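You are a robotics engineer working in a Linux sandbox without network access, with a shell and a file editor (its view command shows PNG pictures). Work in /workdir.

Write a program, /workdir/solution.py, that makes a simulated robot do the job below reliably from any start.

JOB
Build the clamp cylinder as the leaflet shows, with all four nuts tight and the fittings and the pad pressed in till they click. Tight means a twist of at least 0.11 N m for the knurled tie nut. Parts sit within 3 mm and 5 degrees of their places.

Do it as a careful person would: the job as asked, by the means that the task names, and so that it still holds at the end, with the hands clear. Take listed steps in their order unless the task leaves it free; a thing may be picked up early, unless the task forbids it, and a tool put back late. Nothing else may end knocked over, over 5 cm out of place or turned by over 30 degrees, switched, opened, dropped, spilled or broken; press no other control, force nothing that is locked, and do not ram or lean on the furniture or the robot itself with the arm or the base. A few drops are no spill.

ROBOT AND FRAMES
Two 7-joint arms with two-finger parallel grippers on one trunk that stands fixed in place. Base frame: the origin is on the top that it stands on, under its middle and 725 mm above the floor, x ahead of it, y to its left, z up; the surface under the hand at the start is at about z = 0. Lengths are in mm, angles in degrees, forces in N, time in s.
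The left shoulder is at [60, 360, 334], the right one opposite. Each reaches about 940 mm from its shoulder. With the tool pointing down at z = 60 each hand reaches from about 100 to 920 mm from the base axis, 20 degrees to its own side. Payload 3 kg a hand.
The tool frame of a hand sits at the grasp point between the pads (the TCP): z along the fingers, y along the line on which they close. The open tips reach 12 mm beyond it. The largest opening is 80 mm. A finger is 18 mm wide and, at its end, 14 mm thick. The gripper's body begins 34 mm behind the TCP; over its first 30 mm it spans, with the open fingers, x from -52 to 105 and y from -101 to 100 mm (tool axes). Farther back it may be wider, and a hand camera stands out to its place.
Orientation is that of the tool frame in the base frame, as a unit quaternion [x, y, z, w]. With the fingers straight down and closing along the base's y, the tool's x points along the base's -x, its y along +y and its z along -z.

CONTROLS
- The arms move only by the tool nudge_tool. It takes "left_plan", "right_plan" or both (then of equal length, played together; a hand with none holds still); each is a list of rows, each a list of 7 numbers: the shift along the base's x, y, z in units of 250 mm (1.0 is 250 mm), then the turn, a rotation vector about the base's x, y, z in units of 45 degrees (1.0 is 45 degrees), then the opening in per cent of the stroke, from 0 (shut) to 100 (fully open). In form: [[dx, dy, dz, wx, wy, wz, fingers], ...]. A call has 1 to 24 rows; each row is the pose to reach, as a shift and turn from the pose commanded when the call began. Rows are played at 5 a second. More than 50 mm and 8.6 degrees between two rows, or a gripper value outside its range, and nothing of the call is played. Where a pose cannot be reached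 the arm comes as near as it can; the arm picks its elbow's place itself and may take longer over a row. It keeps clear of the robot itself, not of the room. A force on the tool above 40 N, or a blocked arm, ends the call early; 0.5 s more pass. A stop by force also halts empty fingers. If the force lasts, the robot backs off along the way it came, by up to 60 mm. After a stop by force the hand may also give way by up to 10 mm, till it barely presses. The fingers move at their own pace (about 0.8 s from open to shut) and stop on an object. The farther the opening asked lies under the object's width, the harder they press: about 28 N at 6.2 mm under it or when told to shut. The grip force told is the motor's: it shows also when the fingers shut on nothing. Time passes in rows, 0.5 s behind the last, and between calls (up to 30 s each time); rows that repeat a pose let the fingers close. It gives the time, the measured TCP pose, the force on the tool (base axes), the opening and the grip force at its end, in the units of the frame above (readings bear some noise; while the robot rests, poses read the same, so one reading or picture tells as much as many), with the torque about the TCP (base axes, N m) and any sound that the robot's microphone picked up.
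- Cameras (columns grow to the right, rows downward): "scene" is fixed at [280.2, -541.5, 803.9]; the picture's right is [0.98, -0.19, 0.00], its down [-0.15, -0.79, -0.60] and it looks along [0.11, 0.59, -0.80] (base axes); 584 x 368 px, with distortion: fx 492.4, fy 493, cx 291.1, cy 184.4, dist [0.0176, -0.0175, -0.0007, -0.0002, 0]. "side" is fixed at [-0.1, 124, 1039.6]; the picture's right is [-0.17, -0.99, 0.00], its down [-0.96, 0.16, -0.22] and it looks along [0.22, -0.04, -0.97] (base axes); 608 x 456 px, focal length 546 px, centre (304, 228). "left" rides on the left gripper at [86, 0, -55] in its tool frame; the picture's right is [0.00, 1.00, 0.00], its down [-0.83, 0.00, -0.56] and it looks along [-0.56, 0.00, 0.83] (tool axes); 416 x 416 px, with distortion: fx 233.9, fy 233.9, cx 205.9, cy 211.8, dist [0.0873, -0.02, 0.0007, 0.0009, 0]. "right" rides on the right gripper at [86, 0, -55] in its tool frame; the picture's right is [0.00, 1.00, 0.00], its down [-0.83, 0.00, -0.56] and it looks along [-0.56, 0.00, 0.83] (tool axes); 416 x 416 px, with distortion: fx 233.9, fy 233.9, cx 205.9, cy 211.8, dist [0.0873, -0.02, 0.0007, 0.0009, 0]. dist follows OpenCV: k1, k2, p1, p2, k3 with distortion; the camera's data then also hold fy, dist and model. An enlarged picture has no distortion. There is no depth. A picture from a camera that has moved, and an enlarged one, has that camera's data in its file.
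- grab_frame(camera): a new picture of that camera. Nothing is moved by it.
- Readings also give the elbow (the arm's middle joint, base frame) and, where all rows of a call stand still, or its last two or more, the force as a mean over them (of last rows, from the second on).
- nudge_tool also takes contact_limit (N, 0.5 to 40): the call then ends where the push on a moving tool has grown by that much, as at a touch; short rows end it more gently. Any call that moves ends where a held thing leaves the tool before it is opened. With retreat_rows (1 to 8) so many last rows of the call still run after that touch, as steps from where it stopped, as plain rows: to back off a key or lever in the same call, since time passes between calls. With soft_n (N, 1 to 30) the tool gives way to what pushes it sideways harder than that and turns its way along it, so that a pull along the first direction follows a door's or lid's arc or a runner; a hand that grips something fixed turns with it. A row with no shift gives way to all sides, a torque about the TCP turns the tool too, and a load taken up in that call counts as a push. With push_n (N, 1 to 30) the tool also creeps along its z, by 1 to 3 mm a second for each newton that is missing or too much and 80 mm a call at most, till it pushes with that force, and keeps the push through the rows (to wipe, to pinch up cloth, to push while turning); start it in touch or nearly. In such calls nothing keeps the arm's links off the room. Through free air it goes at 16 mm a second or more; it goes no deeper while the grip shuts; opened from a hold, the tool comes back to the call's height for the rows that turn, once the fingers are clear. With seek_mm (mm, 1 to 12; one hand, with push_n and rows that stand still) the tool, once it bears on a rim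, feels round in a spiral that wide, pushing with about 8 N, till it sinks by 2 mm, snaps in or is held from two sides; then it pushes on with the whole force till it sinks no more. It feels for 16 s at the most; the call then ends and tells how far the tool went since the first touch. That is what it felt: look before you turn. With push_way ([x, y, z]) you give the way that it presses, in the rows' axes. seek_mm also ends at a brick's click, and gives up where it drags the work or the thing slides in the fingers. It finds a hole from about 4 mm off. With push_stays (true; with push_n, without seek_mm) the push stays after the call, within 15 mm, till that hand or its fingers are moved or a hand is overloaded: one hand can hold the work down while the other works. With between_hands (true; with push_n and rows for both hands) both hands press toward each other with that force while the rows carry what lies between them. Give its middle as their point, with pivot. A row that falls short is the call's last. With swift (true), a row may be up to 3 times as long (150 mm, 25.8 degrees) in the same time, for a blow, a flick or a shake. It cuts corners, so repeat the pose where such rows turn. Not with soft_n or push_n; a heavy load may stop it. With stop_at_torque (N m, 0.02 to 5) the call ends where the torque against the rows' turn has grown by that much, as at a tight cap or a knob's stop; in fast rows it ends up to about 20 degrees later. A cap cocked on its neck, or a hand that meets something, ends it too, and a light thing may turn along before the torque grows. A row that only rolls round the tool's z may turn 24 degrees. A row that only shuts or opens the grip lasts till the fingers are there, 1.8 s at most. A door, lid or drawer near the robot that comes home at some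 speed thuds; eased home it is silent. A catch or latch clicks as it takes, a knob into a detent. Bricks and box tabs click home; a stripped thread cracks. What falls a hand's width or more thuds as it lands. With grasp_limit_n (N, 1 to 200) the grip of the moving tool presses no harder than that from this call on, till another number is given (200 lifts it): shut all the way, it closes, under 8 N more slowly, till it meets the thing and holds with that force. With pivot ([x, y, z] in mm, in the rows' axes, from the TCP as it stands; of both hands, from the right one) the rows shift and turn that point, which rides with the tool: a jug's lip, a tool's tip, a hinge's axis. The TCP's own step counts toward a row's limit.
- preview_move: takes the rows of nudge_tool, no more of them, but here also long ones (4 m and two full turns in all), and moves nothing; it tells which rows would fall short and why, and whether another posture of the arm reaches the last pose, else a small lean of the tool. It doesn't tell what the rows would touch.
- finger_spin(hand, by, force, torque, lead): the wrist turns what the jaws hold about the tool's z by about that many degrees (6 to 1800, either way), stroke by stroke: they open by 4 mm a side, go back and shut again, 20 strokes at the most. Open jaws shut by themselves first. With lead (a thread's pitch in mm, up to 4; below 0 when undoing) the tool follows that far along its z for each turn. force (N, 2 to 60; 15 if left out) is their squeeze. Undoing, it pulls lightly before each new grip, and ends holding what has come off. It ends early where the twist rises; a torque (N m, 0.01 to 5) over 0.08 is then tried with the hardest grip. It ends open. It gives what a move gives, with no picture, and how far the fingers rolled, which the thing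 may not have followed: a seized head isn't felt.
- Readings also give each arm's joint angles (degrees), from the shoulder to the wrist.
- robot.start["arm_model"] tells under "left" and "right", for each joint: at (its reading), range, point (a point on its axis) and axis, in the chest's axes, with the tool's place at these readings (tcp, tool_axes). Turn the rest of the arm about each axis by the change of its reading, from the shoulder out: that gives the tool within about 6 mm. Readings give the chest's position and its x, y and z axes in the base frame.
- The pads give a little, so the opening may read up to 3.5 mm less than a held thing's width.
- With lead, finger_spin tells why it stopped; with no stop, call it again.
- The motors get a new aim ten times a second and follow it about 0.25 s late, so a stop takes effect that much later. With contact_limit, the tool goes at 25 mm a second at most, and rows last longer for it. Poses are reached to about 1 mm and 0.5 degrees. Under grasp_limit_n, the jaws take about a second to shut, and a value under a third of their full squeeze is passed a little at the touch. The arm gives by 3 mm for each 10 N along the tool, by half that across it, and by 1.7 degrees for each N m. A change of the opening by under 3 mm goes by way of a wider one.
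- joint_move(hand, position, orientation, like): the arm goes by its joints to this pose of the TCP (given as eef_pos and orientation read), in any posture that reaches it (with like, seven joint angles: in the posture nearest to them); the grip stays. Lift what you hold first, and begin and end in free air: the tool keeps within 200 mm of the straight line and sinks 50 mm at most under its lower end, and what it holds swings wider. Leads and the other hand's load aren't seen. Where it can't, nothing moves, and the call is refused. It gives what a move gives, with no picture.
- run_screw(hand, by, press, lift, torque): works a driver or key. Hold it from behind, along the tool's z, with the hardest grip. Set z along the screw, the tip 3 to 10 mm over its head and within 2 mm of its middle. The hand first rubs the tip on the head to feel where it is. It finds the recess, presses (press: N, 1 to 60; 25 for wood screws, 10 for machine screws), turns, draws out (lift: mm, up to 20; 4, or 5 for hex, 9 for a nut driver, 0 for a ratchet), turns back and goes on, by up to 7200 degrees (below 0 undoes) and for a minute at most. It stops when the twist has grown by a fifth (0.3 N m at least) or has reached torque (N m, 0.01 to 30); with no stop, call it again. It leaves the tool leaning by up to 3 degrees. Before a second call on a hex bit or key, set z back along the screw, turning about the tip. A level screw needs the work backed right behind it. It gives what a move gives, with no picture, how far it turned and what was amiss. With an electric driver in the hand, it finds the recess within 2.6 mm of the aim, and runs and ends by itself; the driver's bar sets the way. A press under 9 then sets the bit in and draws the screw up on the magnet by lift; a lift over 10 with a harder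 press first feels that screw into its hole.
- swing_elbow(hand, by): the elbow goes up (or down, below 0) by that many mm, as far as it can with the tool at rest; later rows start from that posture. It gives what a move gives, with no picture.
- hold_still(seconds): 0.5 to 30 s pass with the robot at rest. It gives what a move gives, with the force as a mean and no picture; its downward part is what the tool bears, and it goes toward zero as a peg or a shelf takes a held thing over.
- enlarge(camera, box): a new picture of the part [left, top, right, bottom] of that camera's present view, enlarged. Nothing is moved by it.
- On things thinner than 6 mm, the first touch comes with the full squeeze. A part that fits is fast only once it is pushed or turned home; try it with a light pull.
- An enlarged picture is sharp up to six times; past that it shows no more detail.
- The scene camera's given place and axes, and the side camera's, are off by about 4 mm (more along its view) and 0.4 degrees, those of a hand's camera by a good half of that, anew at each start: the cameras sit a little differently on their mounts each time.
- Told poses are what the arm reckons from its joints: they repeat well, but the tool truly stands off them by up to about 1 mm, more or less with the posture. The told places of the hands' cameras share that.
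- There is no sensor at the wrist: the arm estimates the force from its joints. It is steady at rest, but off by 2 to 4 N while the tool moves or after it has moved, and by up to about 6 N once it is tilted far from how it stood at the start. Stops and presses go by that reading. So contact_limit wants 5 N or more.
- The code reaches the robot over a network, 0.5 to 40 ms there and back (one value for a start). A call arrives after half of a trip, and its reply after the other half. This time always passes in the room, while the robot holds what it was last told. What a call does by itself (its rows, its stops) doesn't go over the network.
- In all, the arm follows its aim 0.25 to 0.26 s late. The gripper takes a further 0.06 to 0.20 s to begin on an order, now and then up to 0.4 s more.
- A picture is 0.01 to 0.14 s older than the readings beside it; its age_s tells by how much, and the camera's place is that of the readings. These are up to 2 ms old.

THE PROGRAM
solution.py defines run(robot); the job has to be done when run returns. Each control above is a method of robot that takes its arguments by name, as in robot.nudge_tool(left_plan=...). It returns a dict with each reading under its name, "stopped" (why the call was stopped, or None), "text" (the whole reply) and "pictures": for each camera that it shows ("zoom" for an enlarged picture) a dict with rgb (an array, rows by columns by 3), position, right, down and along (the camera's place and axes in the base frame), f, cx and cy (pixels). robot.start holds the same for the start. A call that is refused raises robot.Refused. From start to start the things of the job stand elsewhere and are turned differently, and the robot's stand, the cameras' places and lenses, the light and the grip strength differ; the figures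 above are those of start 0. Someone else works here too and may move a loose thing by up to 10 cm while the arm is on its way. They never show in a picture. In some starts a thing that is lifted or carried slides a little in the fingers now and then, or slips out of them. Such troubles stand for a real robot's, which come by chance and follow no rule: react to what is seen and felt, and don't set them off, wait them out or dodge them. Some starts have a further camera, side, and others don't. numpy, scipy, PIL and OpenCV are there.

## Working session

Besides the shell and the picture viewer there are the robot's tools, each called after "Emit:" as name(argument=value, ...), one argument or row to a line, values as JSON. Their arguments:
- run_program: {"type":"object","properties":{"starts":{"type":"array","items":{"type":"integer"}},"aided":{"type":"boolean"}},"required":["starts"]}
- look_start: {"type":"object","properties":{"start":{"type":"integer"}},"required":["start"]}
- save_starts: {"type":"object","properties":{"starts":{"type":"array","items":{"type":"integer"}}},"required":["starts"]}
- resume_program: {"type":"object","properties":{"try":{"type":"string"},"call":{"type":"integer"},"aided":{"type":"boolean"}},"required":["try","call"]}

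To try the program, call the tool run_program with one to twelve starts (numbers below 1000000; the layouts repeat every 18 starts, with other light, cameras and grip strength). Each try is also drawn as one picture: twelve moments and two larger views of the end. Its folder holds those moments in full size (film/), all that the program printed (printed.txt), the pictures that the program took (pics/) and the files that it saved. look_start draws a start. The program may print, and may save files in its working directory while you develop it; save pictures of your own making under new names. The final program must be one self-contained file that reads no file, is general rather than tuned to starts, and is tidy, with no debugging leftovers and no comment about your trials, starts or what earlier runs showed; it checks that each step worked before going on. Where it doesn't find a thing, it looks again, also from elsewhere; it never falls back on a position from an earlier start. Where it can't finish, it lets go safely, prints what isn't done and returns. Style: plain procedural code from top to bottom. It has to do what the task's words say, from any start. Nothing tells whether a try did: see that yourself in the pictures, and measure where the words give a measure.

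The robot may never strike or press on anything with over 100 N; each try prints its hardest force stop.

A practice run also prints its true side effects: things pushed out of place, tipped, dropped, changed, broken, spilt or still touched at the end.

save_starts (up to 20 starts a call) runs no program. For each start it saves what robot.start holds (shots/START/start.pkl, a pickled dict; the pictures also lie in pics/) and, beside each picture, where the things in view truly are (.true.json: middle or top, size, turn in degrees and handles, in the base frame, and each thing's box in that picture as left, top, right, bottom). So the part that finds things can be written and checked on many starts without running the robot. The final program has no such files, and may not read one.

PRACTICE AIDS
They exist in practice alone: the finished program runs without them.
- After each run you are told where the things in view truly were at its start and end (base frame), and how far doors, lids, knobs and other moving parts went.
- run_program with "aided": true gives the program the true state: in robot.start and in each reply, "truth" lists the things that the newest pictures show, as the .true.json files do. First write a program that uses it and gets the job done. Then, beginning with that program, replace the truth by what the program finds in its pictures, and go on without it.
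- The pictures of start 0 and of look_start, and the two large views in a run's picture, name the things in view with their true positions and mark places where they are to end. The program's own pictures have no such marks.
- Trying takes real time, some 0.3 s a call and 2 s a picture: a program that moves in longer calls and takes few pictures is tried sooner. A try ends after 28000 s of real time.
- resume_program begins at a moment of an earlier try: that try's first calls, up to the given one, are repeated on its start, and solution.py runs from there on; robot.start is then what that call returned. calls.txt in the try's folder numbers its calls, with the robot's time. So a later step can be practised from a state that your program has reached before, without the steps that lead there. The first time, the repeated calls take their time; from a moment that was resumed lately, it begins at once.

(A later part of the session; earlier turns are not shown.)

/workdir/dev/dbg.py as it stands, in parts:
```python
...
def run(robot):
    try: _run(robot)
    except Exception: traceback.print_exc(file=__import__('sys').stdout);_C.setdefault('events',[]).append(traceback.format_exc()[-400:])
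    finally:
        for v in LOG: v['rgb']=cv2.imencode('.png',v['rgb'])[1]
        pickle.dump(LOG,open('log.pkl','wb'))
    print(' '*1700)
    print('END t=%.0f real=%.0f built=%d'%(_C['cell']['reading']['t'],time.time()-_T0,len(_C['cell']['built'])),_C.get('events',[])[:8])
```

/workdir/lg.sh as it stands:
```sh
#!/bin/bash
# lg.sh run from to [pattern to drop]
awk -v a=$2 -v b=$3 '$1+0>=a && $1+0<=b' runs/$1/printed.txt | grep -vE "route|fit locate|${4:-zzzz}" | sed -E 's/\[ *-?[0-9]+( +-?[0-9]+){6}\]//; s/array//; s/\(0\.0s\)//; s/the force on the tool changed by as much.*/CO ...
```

Emit:
run_program(
  starts=[72,73,75,76,78,82,83,89],
)

```text
start 72: the program ran to its end; ended at 792 s after 503 calls; force stops 0; side effects: none; picture: runs/033_start72/film.png
truly, at the start (base frame, mm): cylinder foot middle [329.0, 106.0, 60.0], turned 33.0 degrees; barrel gasket middle [209.0, 270.0, 14.0], turned -68.0 degrees; cylinder barrel middle [237.0, 374.0, 30.0], turned 56.0 degrees; piston middle [342.0, 418.0, 50.0], turned -70.0 degrees; buffer ring middle [174.0, 27.0, 5.0], turned -60.0 degrees; cylinder head middle [260.0, -141.0, 10.0], turned 5.0 degrees; rod bush middle [189.0, -208.0, 11.0], turned 133.0 degrees; knurled tie nut middle [348.0, -183.0, 7.0], turned 98.0 degrees; knurled tie nut middle [154.0, 115.0, 7.0], turned -101.0 degrees; knurled tie nut middle [209.0, 80.0, 7.0], turned -123.0 degrees; knurled tie nut middle [364.0, -246.0, 7.0], turned 89.0 degrees; red air fitting middle [357.0, 268.0, 16.0], turned -72.0 degrees; blue air fitting middle [342.0, -48.0, 16.0], turned -55.0 degrees; pressure pad middle [377.0, 224.0, 9.0], turned -92.0 degrees; cylinder leaflet middle [542.0, 274.0, 133.0], turned -89.0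 degrees; fitting block middle [395.0, -100.0, 10.0], turned -90.0 degrees
truly, at the end (base frame, mm): cylinder foot middle [329.0, 107.0, 60.0], turned 32.0 degrees; barrel gasket middle [328.0, 107.0, 32.0], turned -16.0 degrees; cylinder barrel middle [328.0, 108.0, 64.0], turned 108.0 degrees; piston middle [328.0, 107.0, 90.0], turned -178.0 degrees; buffer ring middle [328.0, 107.0, 61.0], turned -123.0 degrees; cylinder head middle [342.0, 116.0, 100.0], turned 32.0 degrees; rod bush middle [329.0, 106.0, 109.0], turned -3.0 degrees; knurled tie nut middle [357.0, 101.0, 117.0], turned 31.0 degrees; knurled tie nut middle [335.0, 136.0, 117.0], turned -69.0 degrees; knurled tie nut middle [322.0, 78.0, 117.0], turned -99.0 degrees; knurled tie nut middle [300.0, 114.0, 117.0], turned 33.0 degrees; red air fitting middle [286.0, 81.0, 36.0], turned 101.0 degrees; blue air fitting middle [370.0, 133.0, 115.0], turned -4.0 degrees; pressure pad middle [328.0, 107.0, 139.0], turned -101.0 degrees; cylinder leaflet middle [542.0, 274.0, 133.0], turned -89.0 degrees
 129    0   35 -151]  
 782.3    #498 r nudge 3  [328.1, 106.4, 190.2] F [1.7, 0.8, 0.8] w 38.3 0.0 [  60    9    0  128    0   41 -151]  
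 782.3     fit locate_foot v218 0.68 [-0.1 -0.  -0.   0.   0.   0. ]
 782.3   fit_in_views ('[329.2 106.7  -0.7] h32 l0', array([ 0. , -0. , -0.1,  0. ,  0. ,  0. ])) (0.1s)
 782.3     fit is_seated v219 0.52 [ 1.1  0.6  0.7  0.   0.  -0. ]
 782.3   is_seated True (2.6s)
 782.3   route 29 (0.1s)
 788.2    #501 r nudge 24  [518.1, -494.3, 277.6] F [1.7, 1.1, 0.2] w 38.3 0.1 [ 21 -10 -37 136  -7  51 -42]  
 789.9    #502 r nudge 6  [429.4, -631.6, 300.4] F [2.0, 1.4, 1.3] w 38.3 0.1 [  5 -16 -40 137 -12  56 -11]  
 791.5    #503 r joint 0  [429.2, -631.3, 300.2] F [1.8, 0.9, 1.8] w 38.3 0.1 [ 36 -35 -66 135 -35  65   6]  
                                                                                                                                                                                                                                                                                                                                                                                                                                                                                                                                                                                                                                                                                                                                                                                                                                                                                                                                                                                                                                                                                                                                                                                                                                                                                                                                                                                                                                                                                                                                                                                                                                                                                                                                                                    
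END t=792 real=1645 built=13 []

start 73: the program ran to its end; ended at 848 s after 528 calls; force stops 0; side effects: none; picture: runs/033_start73/film.png
truly, at the start (base frame, mm): cylinder foot middle [401.0, 284.0, 60.0], turned 121.0 degrees; barrel gasket middle [224.0, 137.0, 14.0], turned -84.0 degrees; cylinder barrel middle [423.0, -37.0, 30.0], turned -60.0 degrees; piston middle [471.0, 43.0, 50.0], turned -172.0 degrees; buffer ring middle [150.0, 58.0, 5.0], turned 147.0 degrees; cylinder head middle [121.0, -121.0, 10.0], turned -53.0 degrees; rod bush middle [268.0, -318.0, 11.0], turned -105.0 degrees; knurled tie nut middle [275.0, -46.0, 7.0], turned 103.0 degrees; knurled tie nut middle [364.0, -80.0, 7.0], turned -118.0 degrees; knurled tie nut middle [330.0, -227.0, 7.0], turned -173.0 degrees; knurled tie nut middle [307.0, 18.0, 7.0], turned -65.0 degrees; red air fitting middle [278.0, -127.0, 16.0], turned -23.0 degrees; blue air fitting middle [290.0, -266.0, 16.0], turned 111.0 degrees; pressure pad middle [344.0, 110.0, 9.0], turned -113.0 degrees; cylinder leaflet middle [618.0, 163.0, 133.0], turned -88.0 degrees; fitting block middle [445.0, -250.0, 10.0], turned -90.0 degrees
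truly, at the end (base frame, mm): cylinder foot middle [400.0, 285.0, 60.0], turned 120.0 degrees; barrel gasket middle [400.0, 284.0, 32.0], turned -71.0 degrees; cylinder barrel middle [399.0, 285.0, 64.0], turned -97.0 degrees; piston middle [400.0, 285.0, 90.0], turned 166.0 degrees; cylinder head middle [392.0, 298.0, 100.0], turned 120.0 degrees; rod bush middle [400.0, 285.0, 109.0], turned 174.0 degrees; knurled tie nut middle [429.0, 277.0, 117.0], turned 101.0 degrees; knurled tie nut middle [408.0, 313.0, 117.0], turned -147.0 degrees; knurled tie nut middle [392.0, 256.0, 117.0], turned 165.0 degrees; knurled tie nut middle [371.0, 292.0, 117.0], turned -50.0 degrees; red air fitting middle [425.0, 241.0, 36.0], turned -114.0 degrees; blue air fitting middle [375.0, 328.0, 115.0], turned -138.0 degrees; pressure pad middle [400.0, 285.0, 139.0], turned -111.0 degrees
dge 1  [400.3, 283.5, 146.3] F [0.3, 1.9, -1.0] w 37.9 0.0 [ 58  43   4  81  -2  54 -55]  
 840.5    #524 r nudge 3  [399.8, 283.6, 192.0] F [-1.1, 1.1, 1.0] w 37.9 0.2 [ 58  39   4  81  -2  58 -55]  
 840.5     fit locate_foot v224 0.66 [-0.1 -0.1 -0.   0.   0.   0. ]
 840.5   fit_in_views ('[399.4 285.   -0.8] h120 l0', array([ 0., -0.,  0.,  0.,  0.,  0.])) (0.1s)
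 840.5     fit is_seated v225 0.48 [ 0.6 -0.5  0.7  0.   0.   0. ]
 840.5   is_seated True (2.4s)
 840.5   route 22 (0.0s)
 846.2    #527 r nudge 22  [429.8, -631.2, 299.7] F [0.2, 0.4, -1.8] w 37.9 0.1 [  3 -16 -38 137 -11  55 -12]  
 847.8    #528 r joint 0  [429.6, -631.3, 299.9] F [1.4, -0.2, -0.7] w 37.9 0.1 [ 36 -35 -67 135 -35  64   6]  
                                                                                                                                                                                                                                                                                                                                                                                                                                                                                                                                                                                                                                                                                                                                                                                                                                                                                                                                                                                                                                                                                                                                                                                                                                                                                                                                                                                                                                                                                                                                                                                                                                                                                                                                                                    
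END t=848 real=1744 built=13 ['70 gasket: the fingers did not close on the part']

start 75: the program ran to its end; ended at 850 s after 545 calls; force stops 0; side effects: none; picture: runs/033_start75/film.png
truly, at the start (base frame, mm): cylinder foot middle [343.0, 153.0, 60.0], turned -156.0 degrees; barrel gasket middle [247.0, 288.0, 14.0], turned -77.0 degrees; cylinder barrel middle [552.0, 86.0, 30.0], turned -66.0 degrees; piston middle [161.0, 214.0, 50.0], turned 146.0 degrees; buffer ring middle [409.0, 308.0, 5.0], turned 145.0 degrees; cylinder head middle [174.0, -84.0, 10.0], turned -123.0 degrees; rod bush middle [139.0, 105.0, 11.0], turned -134.0 degrees; knurled tie nut middle [368.0, -43.0, 7.0], turned -78.0 degrees; knurled tie nut middle [466.0, 96.0, 7.0], turned 133.0 degrees; knurled tie nut middle [169.0, -200.0, 7.0], turned 40.0 degrees; knurled tie nut middle [187.0, 115.0, 7.0], turned -176.0 degrees; red air fitting middle [225.0, 65.0, 16.0], turned -150.0 degrees; blue air fitting middle [516.0, -75.0, 16.0], turned -130.0 degrees; pressure pad middle [194.0, 388.0, 9.0], turned -83.0 degrees; cylinder leaflet middle [616.0, 393.0, 133.0], turned -93.0 degrees; fitting block middle [445.0, -50.0, 10.0], turned -90.0 degrees
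truly, at the end (base frame, mm): cylinder foot middle [343.0, 152.0, 60.0], turned -156.0 degrees; barrel gasket middle [343.0, 152.0, 32.0], turned -64.0 degrees; cylinder barrel middle [343.0, 152.0, 64.0], turned -61.0 degrees; piston middle [344.0, 152.0, 90.0], turned 170.0 degrees; buffer ring middle [344.0, 152.0, 61.0], turned -171.0 degrees; cylinder head middle [328.0, 146.0, 100.0], turned -157.0 degrees; rod bush middle [344.0, 152.0, 109.0], turned 113.0 degrees; knurled tie nut middle [354.0, 180.0, 117.0], turned -53.0 degrees; knurled tie nut middle [315.0, 163.0, 117.0], turned 150.0 degrees; knurled tie nut middle [371.0, 141.0, 117.0], turned -33.0 degrees; knurled tie nut middle [332.0, 124.0, 117.0], turned 78.0 degrees; red air fitting middle [389.0, 172.0, 36.0], turned -43.0 degrees; blue air fitting middle [297.0, 132.0, 115.0], turned -93.0 degrees; pressure pad middle [344.0, 152.0, 139.0], turned -61.0 degrees; cylinder leaflet middle [616.0, 393.0, 133.0], turned -93.0 degrees
541 r nudge 3  [349.0, 151.9, 191.8] F [0.7, 0.5, -1.9] w 37.8 0.0 [  56   26   -2  102   23   72 -141]  
 842.7     fit locate_foot v246 0.62 [-0.1 -0.1  0.   0.   0.   0.2]
 842.7   fit_in_views ('[342.8 151.8  -0.8] h-156 l0', array([-0.1,  0.1, -0.1,  0. ,  0. , -0.2])) (0.1s)
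 842.7     fit is_seated v247 0.51 [ 1.9 -0.4  0.1  0.   0.  -0. ]
 842.7   is_seated True (2.5s)
 842.7   route 25 (0.1s)
 848.7    #544 r nudge 24  [472.4, -584.3, 292.3] F [1.2, 1.6, -0.6] w 37.8 0.0 [ 20 -14 -47 135 -10  56 -21]  
 849.6    #545 r nudge 2  [429.6, -631.0, 300.7] F [2.3, 0.0, -0.8] w 37.8 0.0 [ 12 -19 -46 137 -15  57  -8]  
                                                                                                                                                                                                                                                                                                                                                                                                                                                                                                                                                                                                                                                                                                                                                                                                                                                                                                                                                                                                                                                                                                                                                                                                                                                                                                                                                                                                                                                                                                                                                                                                                                                                                                                                                                    
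END t=850 real=1669 built=13 ['172 head: the part lies the other way round', '255 nut: the hand was stopped on its way', '504 nut: SLIDE [ 0.5  0.   7.3 -0.  -0.2 -0. ]']

start 76: the program ran to its end; ended at 1057 s after 645 calls; force stops 0; side effects: none; picture: runs/033_start76/film.png
truly, at the start (base frame, mm): cylinder foot middle [308.0, 385.0, 60.0], turned -27.0 degrees; barrel gasket middle [209.0, 172.0, 14.0], turned -100.0 degrees; cylinder barrel middle [315.0, 144.0, 30.0], turned 160.0 degrees; piston middle [257.0, -66.0, 50.0], turned -91.0 degrees; buffer ring middle [99.0, 240.0, 5.0], turned -178.0 degrees; cylinder head middle [333.0, -298.0, 10.0], turned -137.0 degrees; rod bush middle [521.0, -169.0, 11.0], turned -157.0 degrees; knurled tie nut middle [501.0, -117.0, 7.0], turned 62.0 degrees; knurled tie nut middle [342.0, -23.0, 7.0], turned 134.0 degrees; knurled tie nut middle [241.0, -254.0, 7.0], turned 13.0 degrees; knurled tie nut middle [270.0, -219.0, 7.0], turned -66.0 degrees; red air fitting middle [97.0, -28.0, 16.0], turned 149.0 degrees; blue air fitting middle [446.0, 61.0, 16.0], turned -14.0 degrees; pressure pad middle [166.0, 8.0, 9.0], turned -54.0 degrees; cylinder leaflet middle [573.0, 287.0, 133.0], turned -92.0 degrees; fitting block middle [395.0, -150.0, 10.0], turned -90.0 degrees
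truly, at the end (base frame, mm): cylinder foot middle [319.0, 329.0, 60.0], turned -48.0 degrees; barrel gasket middle [319.0, 329.0, 32.0], turned 123.0 degrees; cylinder barrel middle [320.0, 329.0, 64.0], turned 131.0 degrees; piston middle [320.0, 329.0, 90.0], turned -128.0 degrees; buffer ring middle [321.0, 330.0, 61.0], turned -156.0 degrees; cylinder head middle [330.0, 317.0, 100.0], turned -49.0 degrees; rod bush middle [320.0, 329.0, 109.0], turned 176.0 degrees; knurled tie nut middle [321.0, 358.0, 117.0], turned 83.0 degrees; knurled tie nut middle [349.0, 327.0, 117.0], turned -161.0 degrees; knurled tie nut middle [290.0, 330.0, 117.0], turned -60.0 degrees; knurled tie nut middle [318.0, 299.0, 117.0], turned 107.0 degrees; red air fitting middle [286.0, 366.0, 36.0], turned -100.0 degrees; blue air fitting middle [353.0, 292.0, 115.0], turned 58.0 degrees; pressure pad middle [320.0, 329.0, 139.0], turned -132.0 degrees; cylinder leaflet middle [573.0, 287.0, 133.0], turned -92.0 degrees
9.6    #641 r nudge 1  [322.0, 327.4, 148.4] F [-1.0, 0.3, 2.1] w 37.6 0.0 [60 45  4 80 25 55 78]  
1050.7    #642 r nudge 3  [322.1, 327.4, 193.3] F [-0.2, 1.3, -0.1] w 37.6 0.0 [60 41  4 79 24 59 79]  
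1050.7     fit locate_foot v281 0.68 [0.  0.5 0.3 0.  0.  0. ]
1050.7   fit_in_views ('[320.2 328.4  -1.5] h-48 l0', array([ 0.1, -0.1,  0.1,  0. ,  0. , -0. ])) (0.1s)
1050.7     fit is_seated v282 0.35 [ 0.2  0.1  0.   0.   0.  -0. ]
1050.7   is_seated True (3.1s)
1050.7   route 24 (0.1s)
1056.8    #645 r nudge 24  [429.6, -630.9, 300.9] F [-1.3, 1.8, 1.1] w 37.6 0.1 [ 16 -20 -50 137 -17  57  -7]  
                                                                                                                                                                                                                                                                                                                                                                                                                                                                                                                                                                                                                                                                                                                                                                                                                                                                                                                                                                                                                                                                                                                                                                                                                                                                                                                                                                                                                                                                                                                                                                                                                                                                                                                                                                    
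END t=1057 real=2141 built=13 ['104 gasket: SLIDE [ 0.4 -0.   0.5  0.   2.7  0. ]', '122 barrel: the part is no longer where it was seen', '907 pad: the part is no longer where it was seen']

start 78: the program ran to its end; ended at 533 s after 308 calls; force stops 3, the hardest at 46 N; side effects: none; picture: runs/033_start78/film.png
truly, at the start (base frame, mm): cylinder foot middle [194.0, 62.0, 60.0], turned -176.0 degrees; barrel gasket middle [222.0, 220.0, 14.0], turned -128.0 degrees; cylinder barrel middle [93.0, 155.0, 30.0], turned 106.0 degrees; piston middle [467.0, 220.0, 50.0], turned 88.0 degrees; buffer ring middle [407.0, 363.0, 5.0], turned 118.0 degrees; cylinder head middle [100.0, -195.0, 10.0], turned 139.0 degrees; rod bush middle [311.0, -150.0, 11.0], turned -91.0 degrees; knurled tie nut middle [355.0, -46.0, 7.0], turned -3.0 degrees; knurled tie nut middle [532.0, -112.0, 7.0], turned -99.0 degrees; knurled tie nut middle [217.0, -171.0, 7.0], turned -105.0 degrees; knurled tie nut middle [234.0, -96.0, 7.0], turned 94.0 degrees; red air fitting middle [550.0, -48.0, 16.0], turned -10.0 degrees; blue air fitting middle [368.0, 203.0, 16.0], turned 25.0 degrees; pressure pad middle [439.0, 34.0, 9.0], turned 38.0 degrees; cylinder leaflet middle [629.0, 250.0, 133.0], turned -90.0 degrees; fitting block middle [445.0, -150.0, 10.0], turned -90.0 degrees
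truly, at the end (base frame, mm): cylinder foot middle [194.0, 62.0, 60.0], turned -176.0 degrees; barrel gasket middle [194.0, 62.0, 32.0], turned -109.0 degrees; cylinder barrel middle [193.0, 62.0, 64.0], turned 114.0 degrees; piston middle [193.0, 61.0, 90.0], turned 108.0 degrees; buffer ring middle [193.0, 62.0, 61.0], turned 16.0 degrees; cylinder head middle [246.0, 27.0, 26.0], turned 112.0 degrees; rod bush middle [311.0, -150.0, 11.0], turned -91.0 degrees; knurled tie nut middle [355.0, -46.0, 7.0], turned -3.0 degrees; knurled tie nut middle [532.0, -112.0, 7.0], turned -99.0 degrees; knurled tie nut middle [217.0, -171.0, 7.0], turned -105.0 degrees; knurled tie nut middle [234.0, -96.0, 7.0], turned 94.0 degrees; red air fitting middle [550.0, -48.0, 16.0], turned -10.0 degrees; blue air fitting middle [368.0, 203.0, 16.0], turned 25.0 degrees; pressure pad middle [439.0, 34.0, 9.0], turned 38.0 degrees
18.6   recognise v170 ['head'] [0, np.float64(12.0)] -> None (9.3s)
 518.6   recognise v171 ['nut', 'pad'] [0] -> None (1.9s)
 518.6   recognise v172 ['nut', 'pad'] [0] -> None (1.7s)
 518.6 !! NotDone in find: the head is nowhere to be seen
Not done: head, bush, nut, nut, nut, nut, red fitting, blue fitting, pad (the head is nowhere to be seen).
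 518.6   route 18 (0.1s)
 532.8    #308 r nudge 18  [429.2, -630.5, 300.8] F [0.7, 1.1, -0.5] w 69.6 0.0 [ 22 -23 -55 137 -21  59  -4]  
                                                                                                                                                                                                                                                                                                                                                                                                                                                                                                                                                                                                                                                                                                                                                                                                                                                                                                                                                                                                                                                                                                                                                                                                                                                                                                                                                                                                                                                                                                                                                                                                                                                                                                                                                                    
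END t=533 real=1037 built=4 ['180 buffer ring: the part is no longer where it was seen', '294 head: the part does not go in', '296 head: the foot is no longer where it was seen', '299 head: the hand was stopped on its way', '303 head: the hand was stopped on its way', '519 head: the head is nowhere to be seen']

start 82: the program ran to its end; ended at 815 s after 520 calls; force stops 0; side effects: none; picture: runs/033_start82/film.png
truly, at the start (base frame, mm): cylinder foot middle [218.0, 83.0, 60.0], turned 169.0 degrees; barrel gasket middle [277.0, 267.0, 14.0], turned -67.0 degrees; cylinder barrel middle [373.0, -2.0, 30.0], turned -35.0 degrees; piston middle [288.0, 365.0, 50.0], turned 45.0 degrees; buffer ring middle [364.0, 201.0, 5.0], turned 129.0 degrees; cylinder head middle [319.0, -119.0, 10.0], turned -87.0 degrees; rod bush middle [307.0, -205.0, 11.0], turned 110.0 degrees; knurled tie nut middle [286.0, 173.0, 7.0], turned -106.0 degrees; knurled tie nut middle [50.0, 140.0, 7.0], turned -22.0 degrees; knurled tie nut middle [222.0, -143.0, 7.0], turned 23.0 degrees; knurled tie nut middle [370.0, -295.0, 7.0], turned 39.0 degrees; red air fitting middle [212.0, -28.0, 16.0], turned 175.0 degrees; blue air fitting middle [265.0, -365.0, 16.0], turned -55.0 degrees; pressure pad middle [399.0, 142.0, 9.0], turned 178.0 degrees; cylinder leaflet middle [546.0, 206.0, 133.0], turned -91.0 degrees; fitting block middle [395.0, -150.0, 10.0], turned -90.0 degrees
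truly, at the end (base frame, mm): cylinder foot middle [216.0, 80.0, 60.0], turned 167.0 degrees; barrel gasket middle [216.0, 81.0, 32.0], turned -120.0 degrees; cylinder barrel middle [216.0, 80.0, 64.0], turned -19.0 degrees; piston middle [216.0, 79.0, 90.0], turned 67.0 degrees; buffer ring middle [215.0, 79.0, 61.0], turned 154.0 degrees; cylinder head middle [200.0, 84.0, 100.0], turned 166.0 degrees; rod bush middle [216.0, 80.0, 109.0], turned 71.0 degrees; knurled tie nut middle [241.0, 96.0, 117.0], turned -107.0 degrees; knurled tie nut middle [191.0, 65.0, 117.0], turned -37.0 degrees; knurled tie nut middle [200.0, 106.0, 117.0], turned -53.0 degrees; knurled tie nut middle [232.0, 55.0, 117.0], turned 108.0 degrees; red air fitting middle [264.0, 69.0, 36.0], turned -156.0 degrees; blue air fitting middle [167.0, 92.0, 115.0], turned -105.0 degrees; pressure pad middle [216.0, 79.0, 139.0], turned 163.0 degrees
e commanded pose is now t
 807.6   lower want 0.0 got 1.4 off [-3.1  0.5] (30.5s)
 809.0    #516 r nudge 1  [212.0, 80.8, 146.5] F [-0.1, -0.9, -0.8] w 37.8 0.1 [ 65   5   5 144  -3  30  86]  
 810.2    #517 r nudge 3  [211.9, 80.2, 192.1] F [0.0, -1.5, -0.2] w 37.8 0.0 [ 65  -1   6 143  -1  37  85]  
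 810.2     fit locate_foot v223 0.66 [-0.2  0.1  0.2  0.   0.   0. ]
 810.2   fit_in_views ('[215.1  80.3  -1.2] h167 l0', array([ 0.2, -0.1, -0.2,  0. ,  0. , -0.1])) (0.2s)
 810.2     fit is_seated v224 0.48 [-1.2 -0.7  0.7  0.   0.   0. ]
 810.2   is_seated True (3.1s)
 810.2   route 18 (0.0s)
 815.1    #520 r nudge 18  [429.9, -630.9, 300.2] F [-1.2, -0.5, 0.8] w 37.8 0.0 [ 29 -28 -61 136 -27  61   0]  
                                                                                                                                                                                                                                                                                                                                                                                                                                                                                                                                                                                                                                                                                                                                                                                                                                                                                                                                                                                                                                                                                                                                                                                                                                                                                                                                                                                                                                                                                                                                                                                                                                                                                                                                                                    
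END t=815 real=1681 built=13 ['106 piston: the part is no longer where it was seen']

start 83: the program ran to its end; ended at 838 s after 530 calls; force stops 0; side effects: none; picture: runs/033_start83/film.png
truly, at the start (base frame, mm): cylinder foot middle [327.0, 60.0, 60.0], turned 177.0 degrees; barrel gasket middle [165.0, 141.0, 14.0], turned -77.0 degrees; cylinder barrel middle [452.0, 113.0, 30.0], turned 0.0 degrees; piston middle [446.0, 200.0, 50.0], turned 131.0 degrees; buffer ring middle [330.0, 331.0, 5.0], turned 95.0 degrees; cylinder head middle [313.0, -200.0, 10.0], turned -82.0 degrees; rod bush middle [94.0, -157.0, 11.0], turned 57.0 degrees; knurled tie nut middle [69.0, 170.0, 7.0], turned 82.0 degrees; knurled tie nut middle [357.0, 150.0, 7.0], turned 53.0 degrees; knurled tie nut middle [226.0, -39.0, 7.0], turned 131.0 degrees; knurled tie nut middle [137.0, -54.0, 7.0], turned -91.0 degrees; red air fitting middle [414.0, -30.0, 16.0], turned 38.0 degrees; blue air fitting middle [170.0, -58.0, 16.0], turned -174.0 degrees; pressure pad middle [279.0, -39.0, 9.0], turned 61.0 degrees; cylinder leaflet middle [614.0, 206.0, 133.0], turned -91.0 degrees; fitting block middle [445.0, -150.0, 10.0], turned -90.0 degrees
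truly, at the end (base frame, mm): cylinder foot middle [323.0, 61.0, 60.0], turned 173.0 degrees; barrel gasket middle [323.0, 61.0, 32.0], turned -94.0 degrees; cylinder barrel middle [323.0, 60.0, 64.0], turned 30.0 degrees; piston middle [323.0, 60.0, 90.0], turned 104.0 degrees; buffer ring middle [323.0, 60.0, 61.0], turned 13.0 degrees; cylinder head middle [307.0, 62.0, 100.0], turned 172.0 degrees; rod bush middle [323.0, 60.0, 109.0], turned -81.0 degrees; knurled tie nut middle [304.0, 84.0, 117.0], turned 43.0 degrees; knurled tie nut middle [341.0, 37.0, 117.0], turned -63.0 degrees; knurled tie nut middle [299.0, 43.0, 117.0], turned 111.0 degrees; knurled tie nut middle [346.0, 79.0, 117.0], turned -97.0 degrees; red air fitting middle [372.0, 54.0, 36.0], turned 10.0 degrees; blue air fitting middle [273.0, 67.0, 115.0], turned 56.0 degrees; pressure pad middle [323.0, 60.0, 139.0], turned 54.0 degrees
ge 1  [322.0, 59.5, 146.7] F [0.2, 0.6, -1.3] w 38.4 0.1 [ 49   8   8 139  -3  31  27]  
 831.6    #526 r nudge 3  [321.5, 59.3, 191.3] F [1.0, 0.3, -3.1] w 38.4 0.2 [ 49   3   8 138  -1  37  26]  
 831.6     fit locate_foot v231 0.66 [-0.2 -0.   0.1  0.   0.  -0. ]
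 831.6   fit_in_views ('[322.4  60.9  -0.8] h173 l0', array([ 0.,  0., -0.,  0.,  0., -0.])) (0.1s)
 831.6     fit is_seated v232 0.55 [-0.9 -0.5  0.7  0.   0.   0. ]
 831.6   is_seated True (3.5s)
 831.6   route 17 (0.0s)
 836.1    #529 r nudge 17  [429.9, -632.0, 301.2] F [-0.4, 2.1, -0.5] w 38.4 0.2 [  5 -17 -40 137 -12  56 -11]  
 837.7    #530 r joint 0  [429.1, -631.4, 300.7] F [-0.1, 0.1, -1.9] w 38.4 0.1 [ 36 -35 -66 135 -35  64   6]  
                                                                                                                                                                                                                                                                                                                                                                                                                                                                                                                                                                                                                                                                                                                                                                                                                                                                                                                                                                                                                                                                                                                                                                                                                                                                                                                                                                                                                                                                                                                                                                                                                                                                                                                                                                    
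END t=838 real=1744 built=13 ['85 barrel: the part is no longer where it was seen']

start 89: the program ran to its end; ended at 919 s after 567 calls; force stops 0; side effects: none; picture: runs/033_start89/film.png
truly, at the start (base frame, mm): cylinder foot middle [377.0, 229.0, 60.0], turned -67.0 degrees; barrel gasket middle [360.0, 484.0, 14.0], turned -55.0 degrees; cylinder barrel middle [260.0, 320.0, 30.0], turned 89.0 degrees; piston middle [255.0, 190.0, 50.0], turned -57.0 degrees; buffer ring middle [58.0, 517.0, 5.0], turned -22.0 degrees; cylinder head middle [541.0, -90.0, 10.0], turned -71.0 degrees; rod bush middle [94.0, -20.0, 11.0], turned -83.0 degrees; knurled tie nut middle [271.0, 24.0, 7.0], turned -22.0 degrees; knurled tie nut middle [550.0, 209.0, 7.0], turned 104.0 degrees; knurled tie nut middle [129.0, 214.0, 7.0], turned -128.0 degrees; knurled tie nut middle [517.0, 110.0, 7.0], turned -38.0 degrees; red air fitting middle [565.0, 129.0, 16.0], turned -177.0 degrees; blue air fitting middle [486.0, 312.0, 16.0], turned -159.0 degrees; pressure pad middle [449.0, 503.0, 9.0], turned 19.0 degrees; cylinder leaflet middle [621.0, 501.0, 133.0], turned -91.0 degrees; gasket rest middle [360.0, 484.0, 6.0], turned -55.0 degrees
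truly, at the end (base frame, mm): cylinder foot middle [377.0, 223.0, 60.0], turned -66.0 degrees; barrel gasket middle [377.0, 223.0, 32.0], turned -54.0 degrees; cylinder barrel middle [377.0, 223.0, 64.0], turned 94.0 degrees; piston middle [378.0, 224.0, 90.0], turned -84.0 degrees; buffer ring middle [378.0, 224.0, 61.0], turned -95.0 degrees; cylinder head middle [384.0, 209.0, 100.0], turned -67.0 degrees; rod bush middle [378.0, 224.0, 109.0], turned -30.0 degrees; knurled tie nut middle [404.0, 212.0, 117.0], turned -17.0 degrees; knurled tie nut middle [387.0, 251.0, 117.0], turned 77.0 degrees; knurled tie nut middle [349.0, 234.0, 117.0], turned -158.0 degrees; knurled tie nut middle [366.0, 195.0, 117.0], turned -18.0 degrees; red air fitting middle [356.0, 269.0, 36.0], turned 5.0 degrees; blue air fitting middle [397.0, 178.0, 115.0], turned 145.0 degrees; pressure pad middle [378.0, 224.0, 139.0], turned -28.0 degrees; cylinder leaflet middle [621.0, 501.0, 133.0], turned -91.0 degrees; gasket rest middle [360.0, 484.0, 6.0], turned -55.0 degrees
 0.1 [ 22  -8   0 157   0  42  -2]  
 913.5    #563 l nudge 3  [376.8, 224.0, 193.1] F [-0.9, -1.4, 0.1] w 38.4 0.1 [ 22 -15   1 156   0  50  -2]  
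 913.5     fit locate_foot v238 0.62 [-0.  -0.1 -0.   0.   0.  -0.1]
 913.5   fit_in_views ('[375.6 224.1  -0.7] h-66 l0', array([ 0.1, -0. , -0.1,  0. ,  0. ,  0.1])) (0.1s)
 913.5     fit is_seated v239 0.44 [ 0.   0.7  0.4  0.   0.  -0. ]
 913.5   is_seated True (2.4s)
 913.5   route 11 (0.0s)
 916.8    #566 l nudge 11  [428.8, 631.9, 299.8] F [-0.5, -1.5, -1.6] w 38.4 0.1 [ -7 -14 -28 137  -7  56 -16]  
 918.7    #567 l joint 0  [429.2, 631.5, 300.3] F [-1.2, 0.8, -0.1] w 38.4 0.1 [ 36 -35 -66 135 -36  65   6]  
                                                                                                                                                                                                                                                                                                                                                                                                                                                                                                                                                                                                                                                                                                                                                                                                                                                                                                                                                                                                                                                                                                                                                                                                                                                                                                                                                                                                                                                                                                                                                                                                                                                                                                                                                                    
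END t=919 real=1854 built=13 ['83 gasket: the fingers did not close on the part', '223 head: the part lies the other way round']
```

```bash
cd /workdir && sed -i "s/    print(' '\*1700)/    print(' '*3000)/" dev/dbg.py; ./lg.sh 033_start78 208 312 "fit_in_views|hides|recognise|fit check_grip" | cut -c1-200 | head -70
```

```text
 208.8 #157 l nudge 6 [393.9, 435.4, 29.6] F [-2.3, 0.6, -0.3] w 39.9 0.0 
 208.8 fit close_in v104 0.68 [ 0.1 0.5 0. 0. 0. -0. ]
 210.1 #159 l nudge 3 {'cl': 8} [394.1, 434.9, 15.0] F [-0.4, -0.7, -1.2] w 39.9 0.1 
 211.8 #160 l nudge 2 [394.2, 434.7, 15.1] F [-0.6, 0.1, 0.0] w 27.3 9.8 
 211.8 forget buffer ring 
 212.9 #162 l nudge 3 [393.6, 434.3, 45.2] F [-0.9, -0.7, -1.0] w 27.3 9.4 
 217.1 #163 l nudge 14 [193.8, 62.3, 205.2] F [-0.1, -0.8, -1.0] w 27.3 9.6 
 219.8 #164 l joint 0 [194.1, 61.4, 204.7] F [-1.1, 0.3, -0.6] w 27.3 9.5 
 221.3 #167 l nudge 4 [193.4, 60.6, 161.8] F [-0.4, -2.5, -0.4] w 27.3 9.6 
 222.2 #169 l nudge 1 [194.6, 60.9, 158.5] F [1.0, -1.4, -2.0] w 27.3 9.5 
 222.2 line_up [194.6 61.9 54.5] h-86 l0 (15.3s)
 226.1 #170 l nudge 17 {'cl': 6} [194.8, 61.2, 108.8] F [0.3, -1.1, -0.6] w 26.9 9.7 
 226.1 lower want 39.0 got 39.2 off [0.2 0.5] (6.7s)
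 227.1 #171 l nudge 1 [194.9, 61.2, 108.9] F [0.5, -1.3, -1.2] w 40.2 0.1 
 228.6 #172 l nudge 5 [194.5, 60.8, 170.1] F [-1.2, -0.2, -2.3] w 40.2 0.2 
 228.6 fit is_seated v110 0.46 [ 0.1 0.3 0.1 0. 0. -0. ]
 228.6 is_seated True (2.3s)
 228.6 add_part ========== head call 174 real 497
 228.6 plan_transfer ('right', 63, 'tilt 42', '[ 114. -203.3 -0. ] h139 l0') (3.2s)
 236.6 #175 l nudge 20 [429.3, 631.4, 300.8] F [-0.4, -0.2, -1.3] w 40.2 0.0 
 238.9 #176 r joint 0 [430.0, -631.5, 300.9] F [-0.1, -0.9, 1.2] w 39.9 0.0 
 243.7 #177 r nudge 21 [131.0, -184.1, 100.3] F [1.2, 0.3, 2.1] w 69.6 0.0 
 245.8 #178 r joint 0 [131.2, -183.7, 100.6] F [0.5, -0.1, 1.4] w 69.6 0.0 
 245.8 fit close_in v112 0.83 [-1.8 -1.5 0. 0. 0. 0. ]
 247.6 #182 r nudge 5 [130.3, -184.9, 41.0] F [1.3, -0.2, 1.2] w 69.6 0.0 
 247.6 fit close_in v114 0.83 [-0. -0.5 0. 0. 0. -0.1]
 249.2 #184 r nudge 5 {'cl': 8} [129.3, -185.3, 20.4] F [1.7, 0.1, 1.2] w 69.6 0.0 
 251.0 #185 r nudge 2 [129.4, -185.2, 20.3] F [1.2, 0.6, 1.5] w 58.1 24.4 
 251.0 forget head 
 252.2 #187 r nudge 3 [129.0, -185.7, 49.9] F [1.6, -0.6, -1.2] w 58.1 24.9 
 255.2 #188 r nudge 11 [262.7, 92.9, 208.0] F [0.4, -0.7, -1.8] w 58.1 24.9 
 257.7 #191 r nudge 7 [188.9, 84.7, 166.6] F [0.5, 1.0, -1.6] w 58.1 25.4 
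 258.4 #192 r nudge 1 [188.1, 83.8, 163.3] F [2.0, 0.8, -1.9] w 58.1 25.4 
 258.4 line_up [188. 58. 88.1] h179 l0 (11.9s)
 259.6 #193 r nudge 19 {'cl': 6} [188.1, 84.1, 160.7] F [0.9, 0.3, -1.7] w 58.1 24.5 row 3: CONTACT
 260.7 #194 r nudge 3 {'push_n': 9} [188.3, 84.9, 159.9] F [0.5, -0.4, 7.4] w 57.7 24.5 
 277.4 #195 r nudge 3 {'push_n': 9, 'seek_mm': 3} [189.4, 87.2, 159.6] F [0.1, 0.5, 7.1] w 57.7 23.8 
 294.1 #196 r nudge 3 {'push_n': 9, 'seek_mm': 6} [183.2, 88.6, 159.9] F [1.4, -0.3, 6.2] w 57.7 23.7 
 294.1 !! Setback in lower: the part does not go in
 295.0 #197 r nudge 2 [183.0, 88.2, 165.2] F [0.3, 0.3, -0.6] w 57.7 23.9 
 295.0 add_part ========== head call 197 real 626
 296.3 #198 r nudge 3 [258.9, 82.3, 208.9] F [0.9, 0.6, -0.5] w 57.7 24.7 
 296.3 forget foot 
 296.3 !! Setback in locate_foot: the foot is no longer where it was seen
 296.3 add_part ========== head call 200 real 633
 296.3 put_down [250. 30. 4.] h160 l0
 299.3 #201 r nudge 9 [259.3, 54.9, 111.6] F [1.0, 0.5, -1.8] w 59.5 24.8 row 8: the force on the tool passed its limit at 40 N (the readings are from after the
 299.3 !! Setback in travel: the hand was stopped on its way
 300.4 #202 r nudge 3 [259.5, 55.5, 156.7] F [0.5, 0.7, -2.0] w 59.5 24.1 
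 300.4 add_part ========== head call 202 real 641
 300.4 put_down [250. 30. 4.] h160 l0
 302.7 #203 r nudge 9 [261.5, 55.4, 104.4] F [2.1, -0.3, -0.5] w 59.5 24.4 row 9: the force on the tool passed its limit at 40 N (the readings are from after the
 302.7 !! Setback in travel: the hand was stopped on its way
 303.9 #204 r nudge 3 [261.0, 55.8, 149.7] F [1.0, 0.6, -1.7] w 59.5 25.2 
 303.9 add_part ========== head call 204 real 649
 303.9 put_down [250. 30. 4.] h140 l0
 306.7 #205 r nudge 11 [268.6, 50.2, 49.4] F [5.2, 1.8, -1.0] w 59.8 24.6 
 308.4 #207 r nudge 4 [269.1, 51.4, 43.7] F [2.4, -1.2, 5.0] w 59.8 25.0 row 4: the force on the tool passed its limit at 46 N (the readings are from after the
 309.5 #208 r nudge 5 {'cl': 6} [269.1, 51.6, 43.7] F [1.9, -2.3, 5.0] w 59.8 24.7 row 3: CONTACT
 310.9 #209 r nudge 1 [269.0, 51.7, 43.5] F [1.3, -0.7, 2.4] w 69.6 0.3 
```

```bash
cd /workdir && awk '$1+0>=251 && $1+0<=297' runs/033_start78/printed.txt | grep -E "fit|hides|recog" | cut -c1-170; cat dev/show.py
```

```text
 251.0     fit check_grip v115 0.40 [ 0.7 -1.   0.3  0.   0.1  0. ]
 252.2   hides_foot True (0.0s)
 255.2     fit locate_foot v116 0.22 [-2.7 -1.3 -0.3  0.   0.   0.1]
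 255.2     fit locate_foot v116 0.35 [-1.1 -0.5  0.3  0.   0.  -0.6]
 255.2   fit_in_views ('[188.   58.   -1.9] h179 l0', array([-0.7, -0.1, -0.1,  0. ,  0. , -0.5])) (0.0s)
 255.2     fit check_grip v117 0.47 [ 0.1  0.1  0.1  0.   0.3 -0. ]
 257.7   hides_foot True (0.0s)
 295.0   hides_foot True (0.0s)
 296.3     fit locate_foot v118 0.30 [ 6.5  0.1  0.   0.   0.  -0.3]
 296.3     fit locate_foot v118 0.22 [ 0.1 -1.  -0.   0.   0.  -1. ]
# show.py run n n n: logged views with what recognise made of them
exec(open('/workdir/dev/d0.py').read())
import re
run=sys.argv[1];L=load('/workdir/runs/%s/log.pkl'%run);txt=open('/workdir/runs/%s/printed.txt'%run).read();T=[]
for n in map(int,sys.argv[2:]):
    v=L[n];im=v['rgb'].copy()
    m=re.search(r"recognise v%d .*-> \('([a-z ]+)', ([\d.]+), '\[([^\]]+)\] h(-?\d+) l(\d+)"%n,txt)
    if m:
        k=m[1];P=shift(*map(float,m[3].split()))@turn(z=float(m[4]))@turn(y=float(m[5])*(-1 if k=='head' else 1))
        draw(im,v,outline(SHAPES[k],P,eye_of(v),v['hand']))
    cv2.putText(im,'%d %s'%(n,m and m[1]+' '+m[2]),(5,15),0,.5,(255,255,0));T.append(cv2.resize(im,(340,340),interpolation=cv2.INTER_AREA))
save(T,min(4,len(T)))
```

```bash
cd /workdir && python3 dev/show.py 033_start78 109 115 116 118
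```

```text
(no output)
```

View /tmp/m.png

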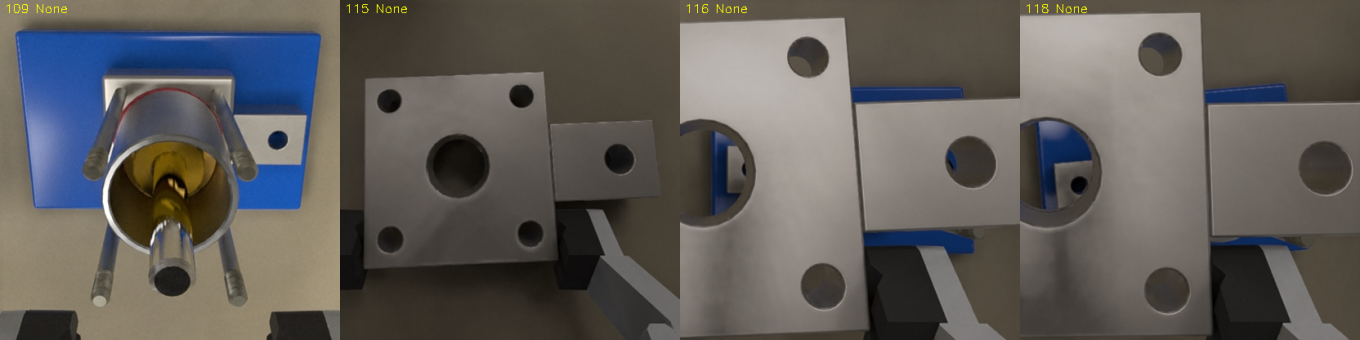

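```bash
cd /workdir && for w in locate_foot close_in is_seated centre_on_nut; do echo $w; grep -H "fit $w" runs/03[13]*/printed.txt | sed -E 's/runs\/([0-9]+)_start([0-9]+)\/printed.txt: */\2 /' | awk '{print $6,$1":"int($2)}' | sort -n | head -14 | tr '\n' ','; echo; done; grep -H "hides_foot True" runs/03[13]*/printed.txt | cut -c6-40 | tr '\n' ' '; echo; ./lg.sh 033_start73 60 90 "fit_in_views|hides|recognise|fit check_grip" | head -30
```

```text
locate_foot
0.22 78:255,0.22 78:296,0.30 76:584,0.30 78:296,0.35 78:255,0.48 76:447,0.51 76:319,0.54 88:397,0.55 76:606,0.55 76:729,0.56 76:279,0.56 76:319,0.56 76:450,0.56 79:749,
close_in
0.01 78:180,0.04 76:122,0.05 83:85,0.30 82:106,0.34 76:907,0.40 76:1033,0.41 75:120,0.41 79:801,0.41 89:894,0.42 72:764,0.43 74:104,0.43 75:122,0.43 76:436,0.45 82:106,
is_seated
0.35 76:1050,0.39 88:169,0.42 72:155,0.44 75:140,0.44 89:110,0.44 89:913,0.46 78:228,0.46 79:826,0.46 83:147,0.47 73:149,0.47 76:599,0.47 82:176,0.47 88:147,0.48 73:840,
centre_on_nut
0.41 88:697,0.42 72:525,0.44 75:717,0.46 72:515,0.46 72:545,0.46 82:315,0.46 88:540,0.47 75:352,0.47 88:662,0.48 73:432,0.48 73:452,0.48 76:515,0.48 82:677,0.48 83:324,
031_start88/printed.txt: 212.9   hi 033_start73/printed.txt: 198.2   hi 033_start73/printed.txt: 208.3   hi 033_start75/printed.txt: 192.0   hi 033_start75/printed.txt: 198.7   hi 033_start76/printed.txt: 242.8   hi 033_start78/printed.txt: 252.2   hi 033_start78/printed.txt: 257.7   hi 033_start78/printed.txt: 295.0   hi 033_start82/printed.txt: 192.6   hi 033_start82/printed.txt: 202.2   hi 033_start89/printed.txt: 252.7   hi 033_start89/printed.txt: 259.5   hi 
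 61.2 #39 r nudge 13 [223.9, 136.1, 101.4] F [0.6, 0.9, -0.4] w 61.0 0.1 
 63.5 #40 r joint 0 [223.4, 136.2, 101.5] F [0.9, 2.2, -1.7] w 61.0 0.1 
 63.5 fit close_in v33 0.55 [0.3 0.5 0. 0. 0. 0. ]
 65.5 #43 r nudge 6 [224.3, 137.0, 34.3] F [-0.3, 1.1, -0.8] w 61.0 0.0 
 65.5 fit close_in v34 0.58 [ 0.1 -0.1 0. 0. 0. 0. ]
 66.8 #45 r nudge 3 {'cl': 8} [223.8, 137.5, 22.0] F [-0.4, 0.6, 0.3] w 61.0 0.1 
 68.8 #46 r nudge 2 [223.4, 137.3, 22.0] F [0.1, 0.5, 0.5] w 50.8 3.1 
 68.8 forget gasket 
 70.2 #47 r nudge 1 [223.4, 137.3, 21.9] F [0.3, 0.7, 0.4] w 60.8 0.2 
 70.2 !! Setback in take_hold: the fingers did not close on the part
 71.9 #48 r nudge 6 [223.2, 137.2, 99.8] F [-0.5, -1.0, -2.5] w 60.8 0.1 
 71.9 add_part ========== gasket call 48 real 210
 71.9 look_over [224. 137.2 12. ]
 73.6 #49 r nudge 5 [218.0, 126.4, 191.5] F [-0.4, 0.5, -1.9] w 60.8 0.0 
 73.6 find_leaflet (0.0, False) 
 73.6 fit find_rest v36 0.64 [0.1 0.1 0. 0. 0. 1.1]
 73.6 plan_transfer ('right', 17, 'tilt 0', '[223.5 136.5 12. ] h-6 l0') (3.6s)
 78.2 #52 r nudge 7 [223.8, 136.2, 100.5] F [0.9, 2.3, -0.8] w 60.8 0.0 
 78.2 fit close_in v38 0.64 [-0.5 0. 0. 0. 0. 0. ]
 80.1 #55 r nudge 6 [222.7, 136.2, 34.3] F [-2.0, 0.4, 0.0] w 60.8 0.0 
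 80.1 fit close_in v39 0.60 [ 0. 0.1 0. 0. 0. -0. ]
 81.4 #57 r nudge 3 {'cl': 8} [223.7, 136.7, 22.5] F [-2.0, 0.5, -1.4] w 60.8 0.0 
 83.3 #58 r nudge 2 [223.7, 136.6, 22.5] F [-2.0, 0.7, -1.1] w 47.9 6.1 
 83.3 forget gasket 
 84.5 #60 r nudge 3 [222.7, 136.8, 52.0] F [-2.1, 1.5, 0.9] w 47.9 5.1 
 86.8 #61 r nudge 8 [401.4, 283.8, 179.3] F [0.5, 0.2, -1.1] w 47.9 5.1 
 88.4 #64 r nudge 4 [401.4, 285.6, 137.3] F [1.5, 2.6, -0.1] w 47.9 5.2 
 89.3 #66 r nudge 1 [401.2, 284.8, 134.1] F [1.4, 2.6, -0.5] w 47.9 5.4 
 89.3 line_up [401. 284.9 29.2] h30 l0 (11.0s)
```

```bash
cd /workdir && ./lg.sh 033_start89 76 100 "fit_in_views|hides|recognise|fit check_grip" | head -20; echo; ./lg.sh 033_start75 248 262 "fit_in_views|hides|recognise|fit check_grip" | cut -c1-220| head -20; echo; ./lg.sh 033_start75 497 512 "fit_in_views|hides|recognise|fit check_grip" | head -20
```

```text
 76.5 #44 l nudge 9 [359.8, 483.7, 102.6] F [1.6, 0.7, -0.7] w 61.2 0.1 
 76.5 fit close_in v38 0.68 [ 0.5 0.1 0. 0. 0. -0.3]
 78.5 #47 l nudge 6 [362.0, 484.0, 36.6] F [-0.8, -0.8, -0.2] w 61.2 0.0 
 78.5 fit close_in v39 0.56 [-0.5 0.2 0. 0. 0. -0.3]
 79.7 #49 l nudge 3 {'cl': 8} [359.5, 483.6, 23.0] F [0.6, 0.1, 0.6] w 61.2 0.2 
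 81.9 #50 l nudge 2 [359.8, 484.3, 22.9] F [1.1, 0.0, -0.1] w 55.9 2.8 
 81.9 forget gasket 
 83.0 #51 l nudge 1 [359.8, 484.2, 22.8] F [1.3, -0.2, -0.1] w 60.8 0.0 
 83.0 !! Setback in take_hold: the fingers did not close on the part
 84.7 #52 l nudge 6 [359.9, 484.1, 100.3] F [1.1, -0.2, 0.9] w 60.8 0.0 
 84.7 add_part ========== gasket call 52 real 246
 84.7 look_over [359.1 485. 12. ]
 86.5 #53 l nudge 5 [346.3, 485.3, 190.8] F [0.1, -1.2, -0.3] w 60.8 0.1 
 86.5 find_leaflet (np.float32(0.09), '[304.1 419.5 0. ] h12 l56') (1.1s)
 86.5 fit find_rest v41 0.58 [-0.3 -0. 0. 0. 0. -0.6]
 86.5 plan_transfer ('left', 26, 'tilt 12', '[358.9 484.9 12. ] h-7 l0') (2.5s)
 91.0 #56 l nudge 4 [359.8, 485.3, 101.8] F [2.1, -0.2, 0.5] w 60.8 0.1 
 91.0 fit close_in v44 0.66 [-0.1 -0.1 0. 0. 0. 0.1]
 94.9 #60 l nudge 6 [360.5, 484.7, 36.8] F [-1.7, -1.8, 0.7] w 60.8 0.1 
 94.9 fit close_in v45 0.60 [ 0.1 0.1 0. 0. 0. -0. ]

 249.3 #190 l nudge 6 [170.9, -199.4, 35.0] F [-0.1, -0.5, 0.9] w 27.4 0.1 
 249.3 fit close_in v105 0.60 [-0.4 -0. 0. 0. 0. -0. ]
 250.8 #192 l nudge 4 {'cl': 8} [170.6, -199.3, 15.5] F [0.7, 0.6, 0.2] w 27.4 0.0 
 251.9 #193 l nudge 2 [170.6, -199.2, 15.5] F [0.2, 0.1, 1.0] w 14.0 30.2 
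 251.9 forget nut 
 253.1 #195 l nudge 3 [170.0, -199.4, 45.4] F [1.1, -0.5, 0.8] w 14.0 29.7 
 255.2 #196 l nudge 14 [227.5, -86.5, 110.7] F [-0.2, 0.3, 1.1] w 0.0 21.8 row 7: the held thing left the tool; the commanded pose is now the measured one
 255.2 !! Setback in travel: the hand was stopped on its way
 256.3 #197 l nudge 1 [227.1, -86.7, 110.4] F [-0.8, 0.5, 0.8] w 20.2 0.1 
 257.5 #198 l nudge 3 [227.0, -86.9, 154.8] F [-0.5, -0.4, 0.5] w 20.2 0.0 
 257.5 add_part ========== nut call 198 real 519
 257.5 look_over [ 197.9 -143.1 55.4]
 258.5 #199 l nudge 2 [186.3, -136.7, 191.3] F [0.0, -0.9, 0.5] w 20.2 0.0 
 258.5 find_leaflet (0.0, False) 
 258.5 plan_transfer ('right', 24, 'tilt 0', '[189.5 116. 0. ] h0 l0') (2.0s)

 498.4 #340 r nudge 4 {'cl': 8} [467.1, 94.9, 14.5] F [2.0, 2.5, 0.2] w 28.1 0.0 
 499.7 #341 r nudge 2 [466.8, 95.0, 13.8] F [-0.3, 1.6, -0.7] w 13.7 30.0 
 499.7 forget nut 
 500.9 #343 r nudge 3 [466.2, 94.6, 43.8] F [0.0, 2.2, -0.9] w 13.0 29.9 
 503.8 #344 r nudge 10 [315.5, 162.8, 183.0] F [2.9, 0.7, 0.2] w 13.0 29.9 
 503.8 !! SLIDE [ 0.5 0. 7.3 -0. -0.2 -0. ]
 505.9 #347 r nudge 4 [315.1, 163.2, 147.5] F [0.3, 2.1, 0.7] w 13.0 30.5 
 507.3 #349 r nudge 1 [313.6, 163.9, 144.3] F [1.5, 1.6, -1.0] w 13.0 30.2 
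 507.3 line_up [314.7 163. 115.5] h154 l0 (13.1s)
 508.6 #350 r nudge 3 {'cl': 6} [313.8, 163.7, 140.6] F [0.6, 1.2, 1.7] w 13.0 29.9 row 3: CONTACT
 509.7 #351 r nudge 3 {'push_n': 9} [314.0, 164.1, 140.5] F [-0.5, -1.8, 9.0] w 13.0 30.9 
```

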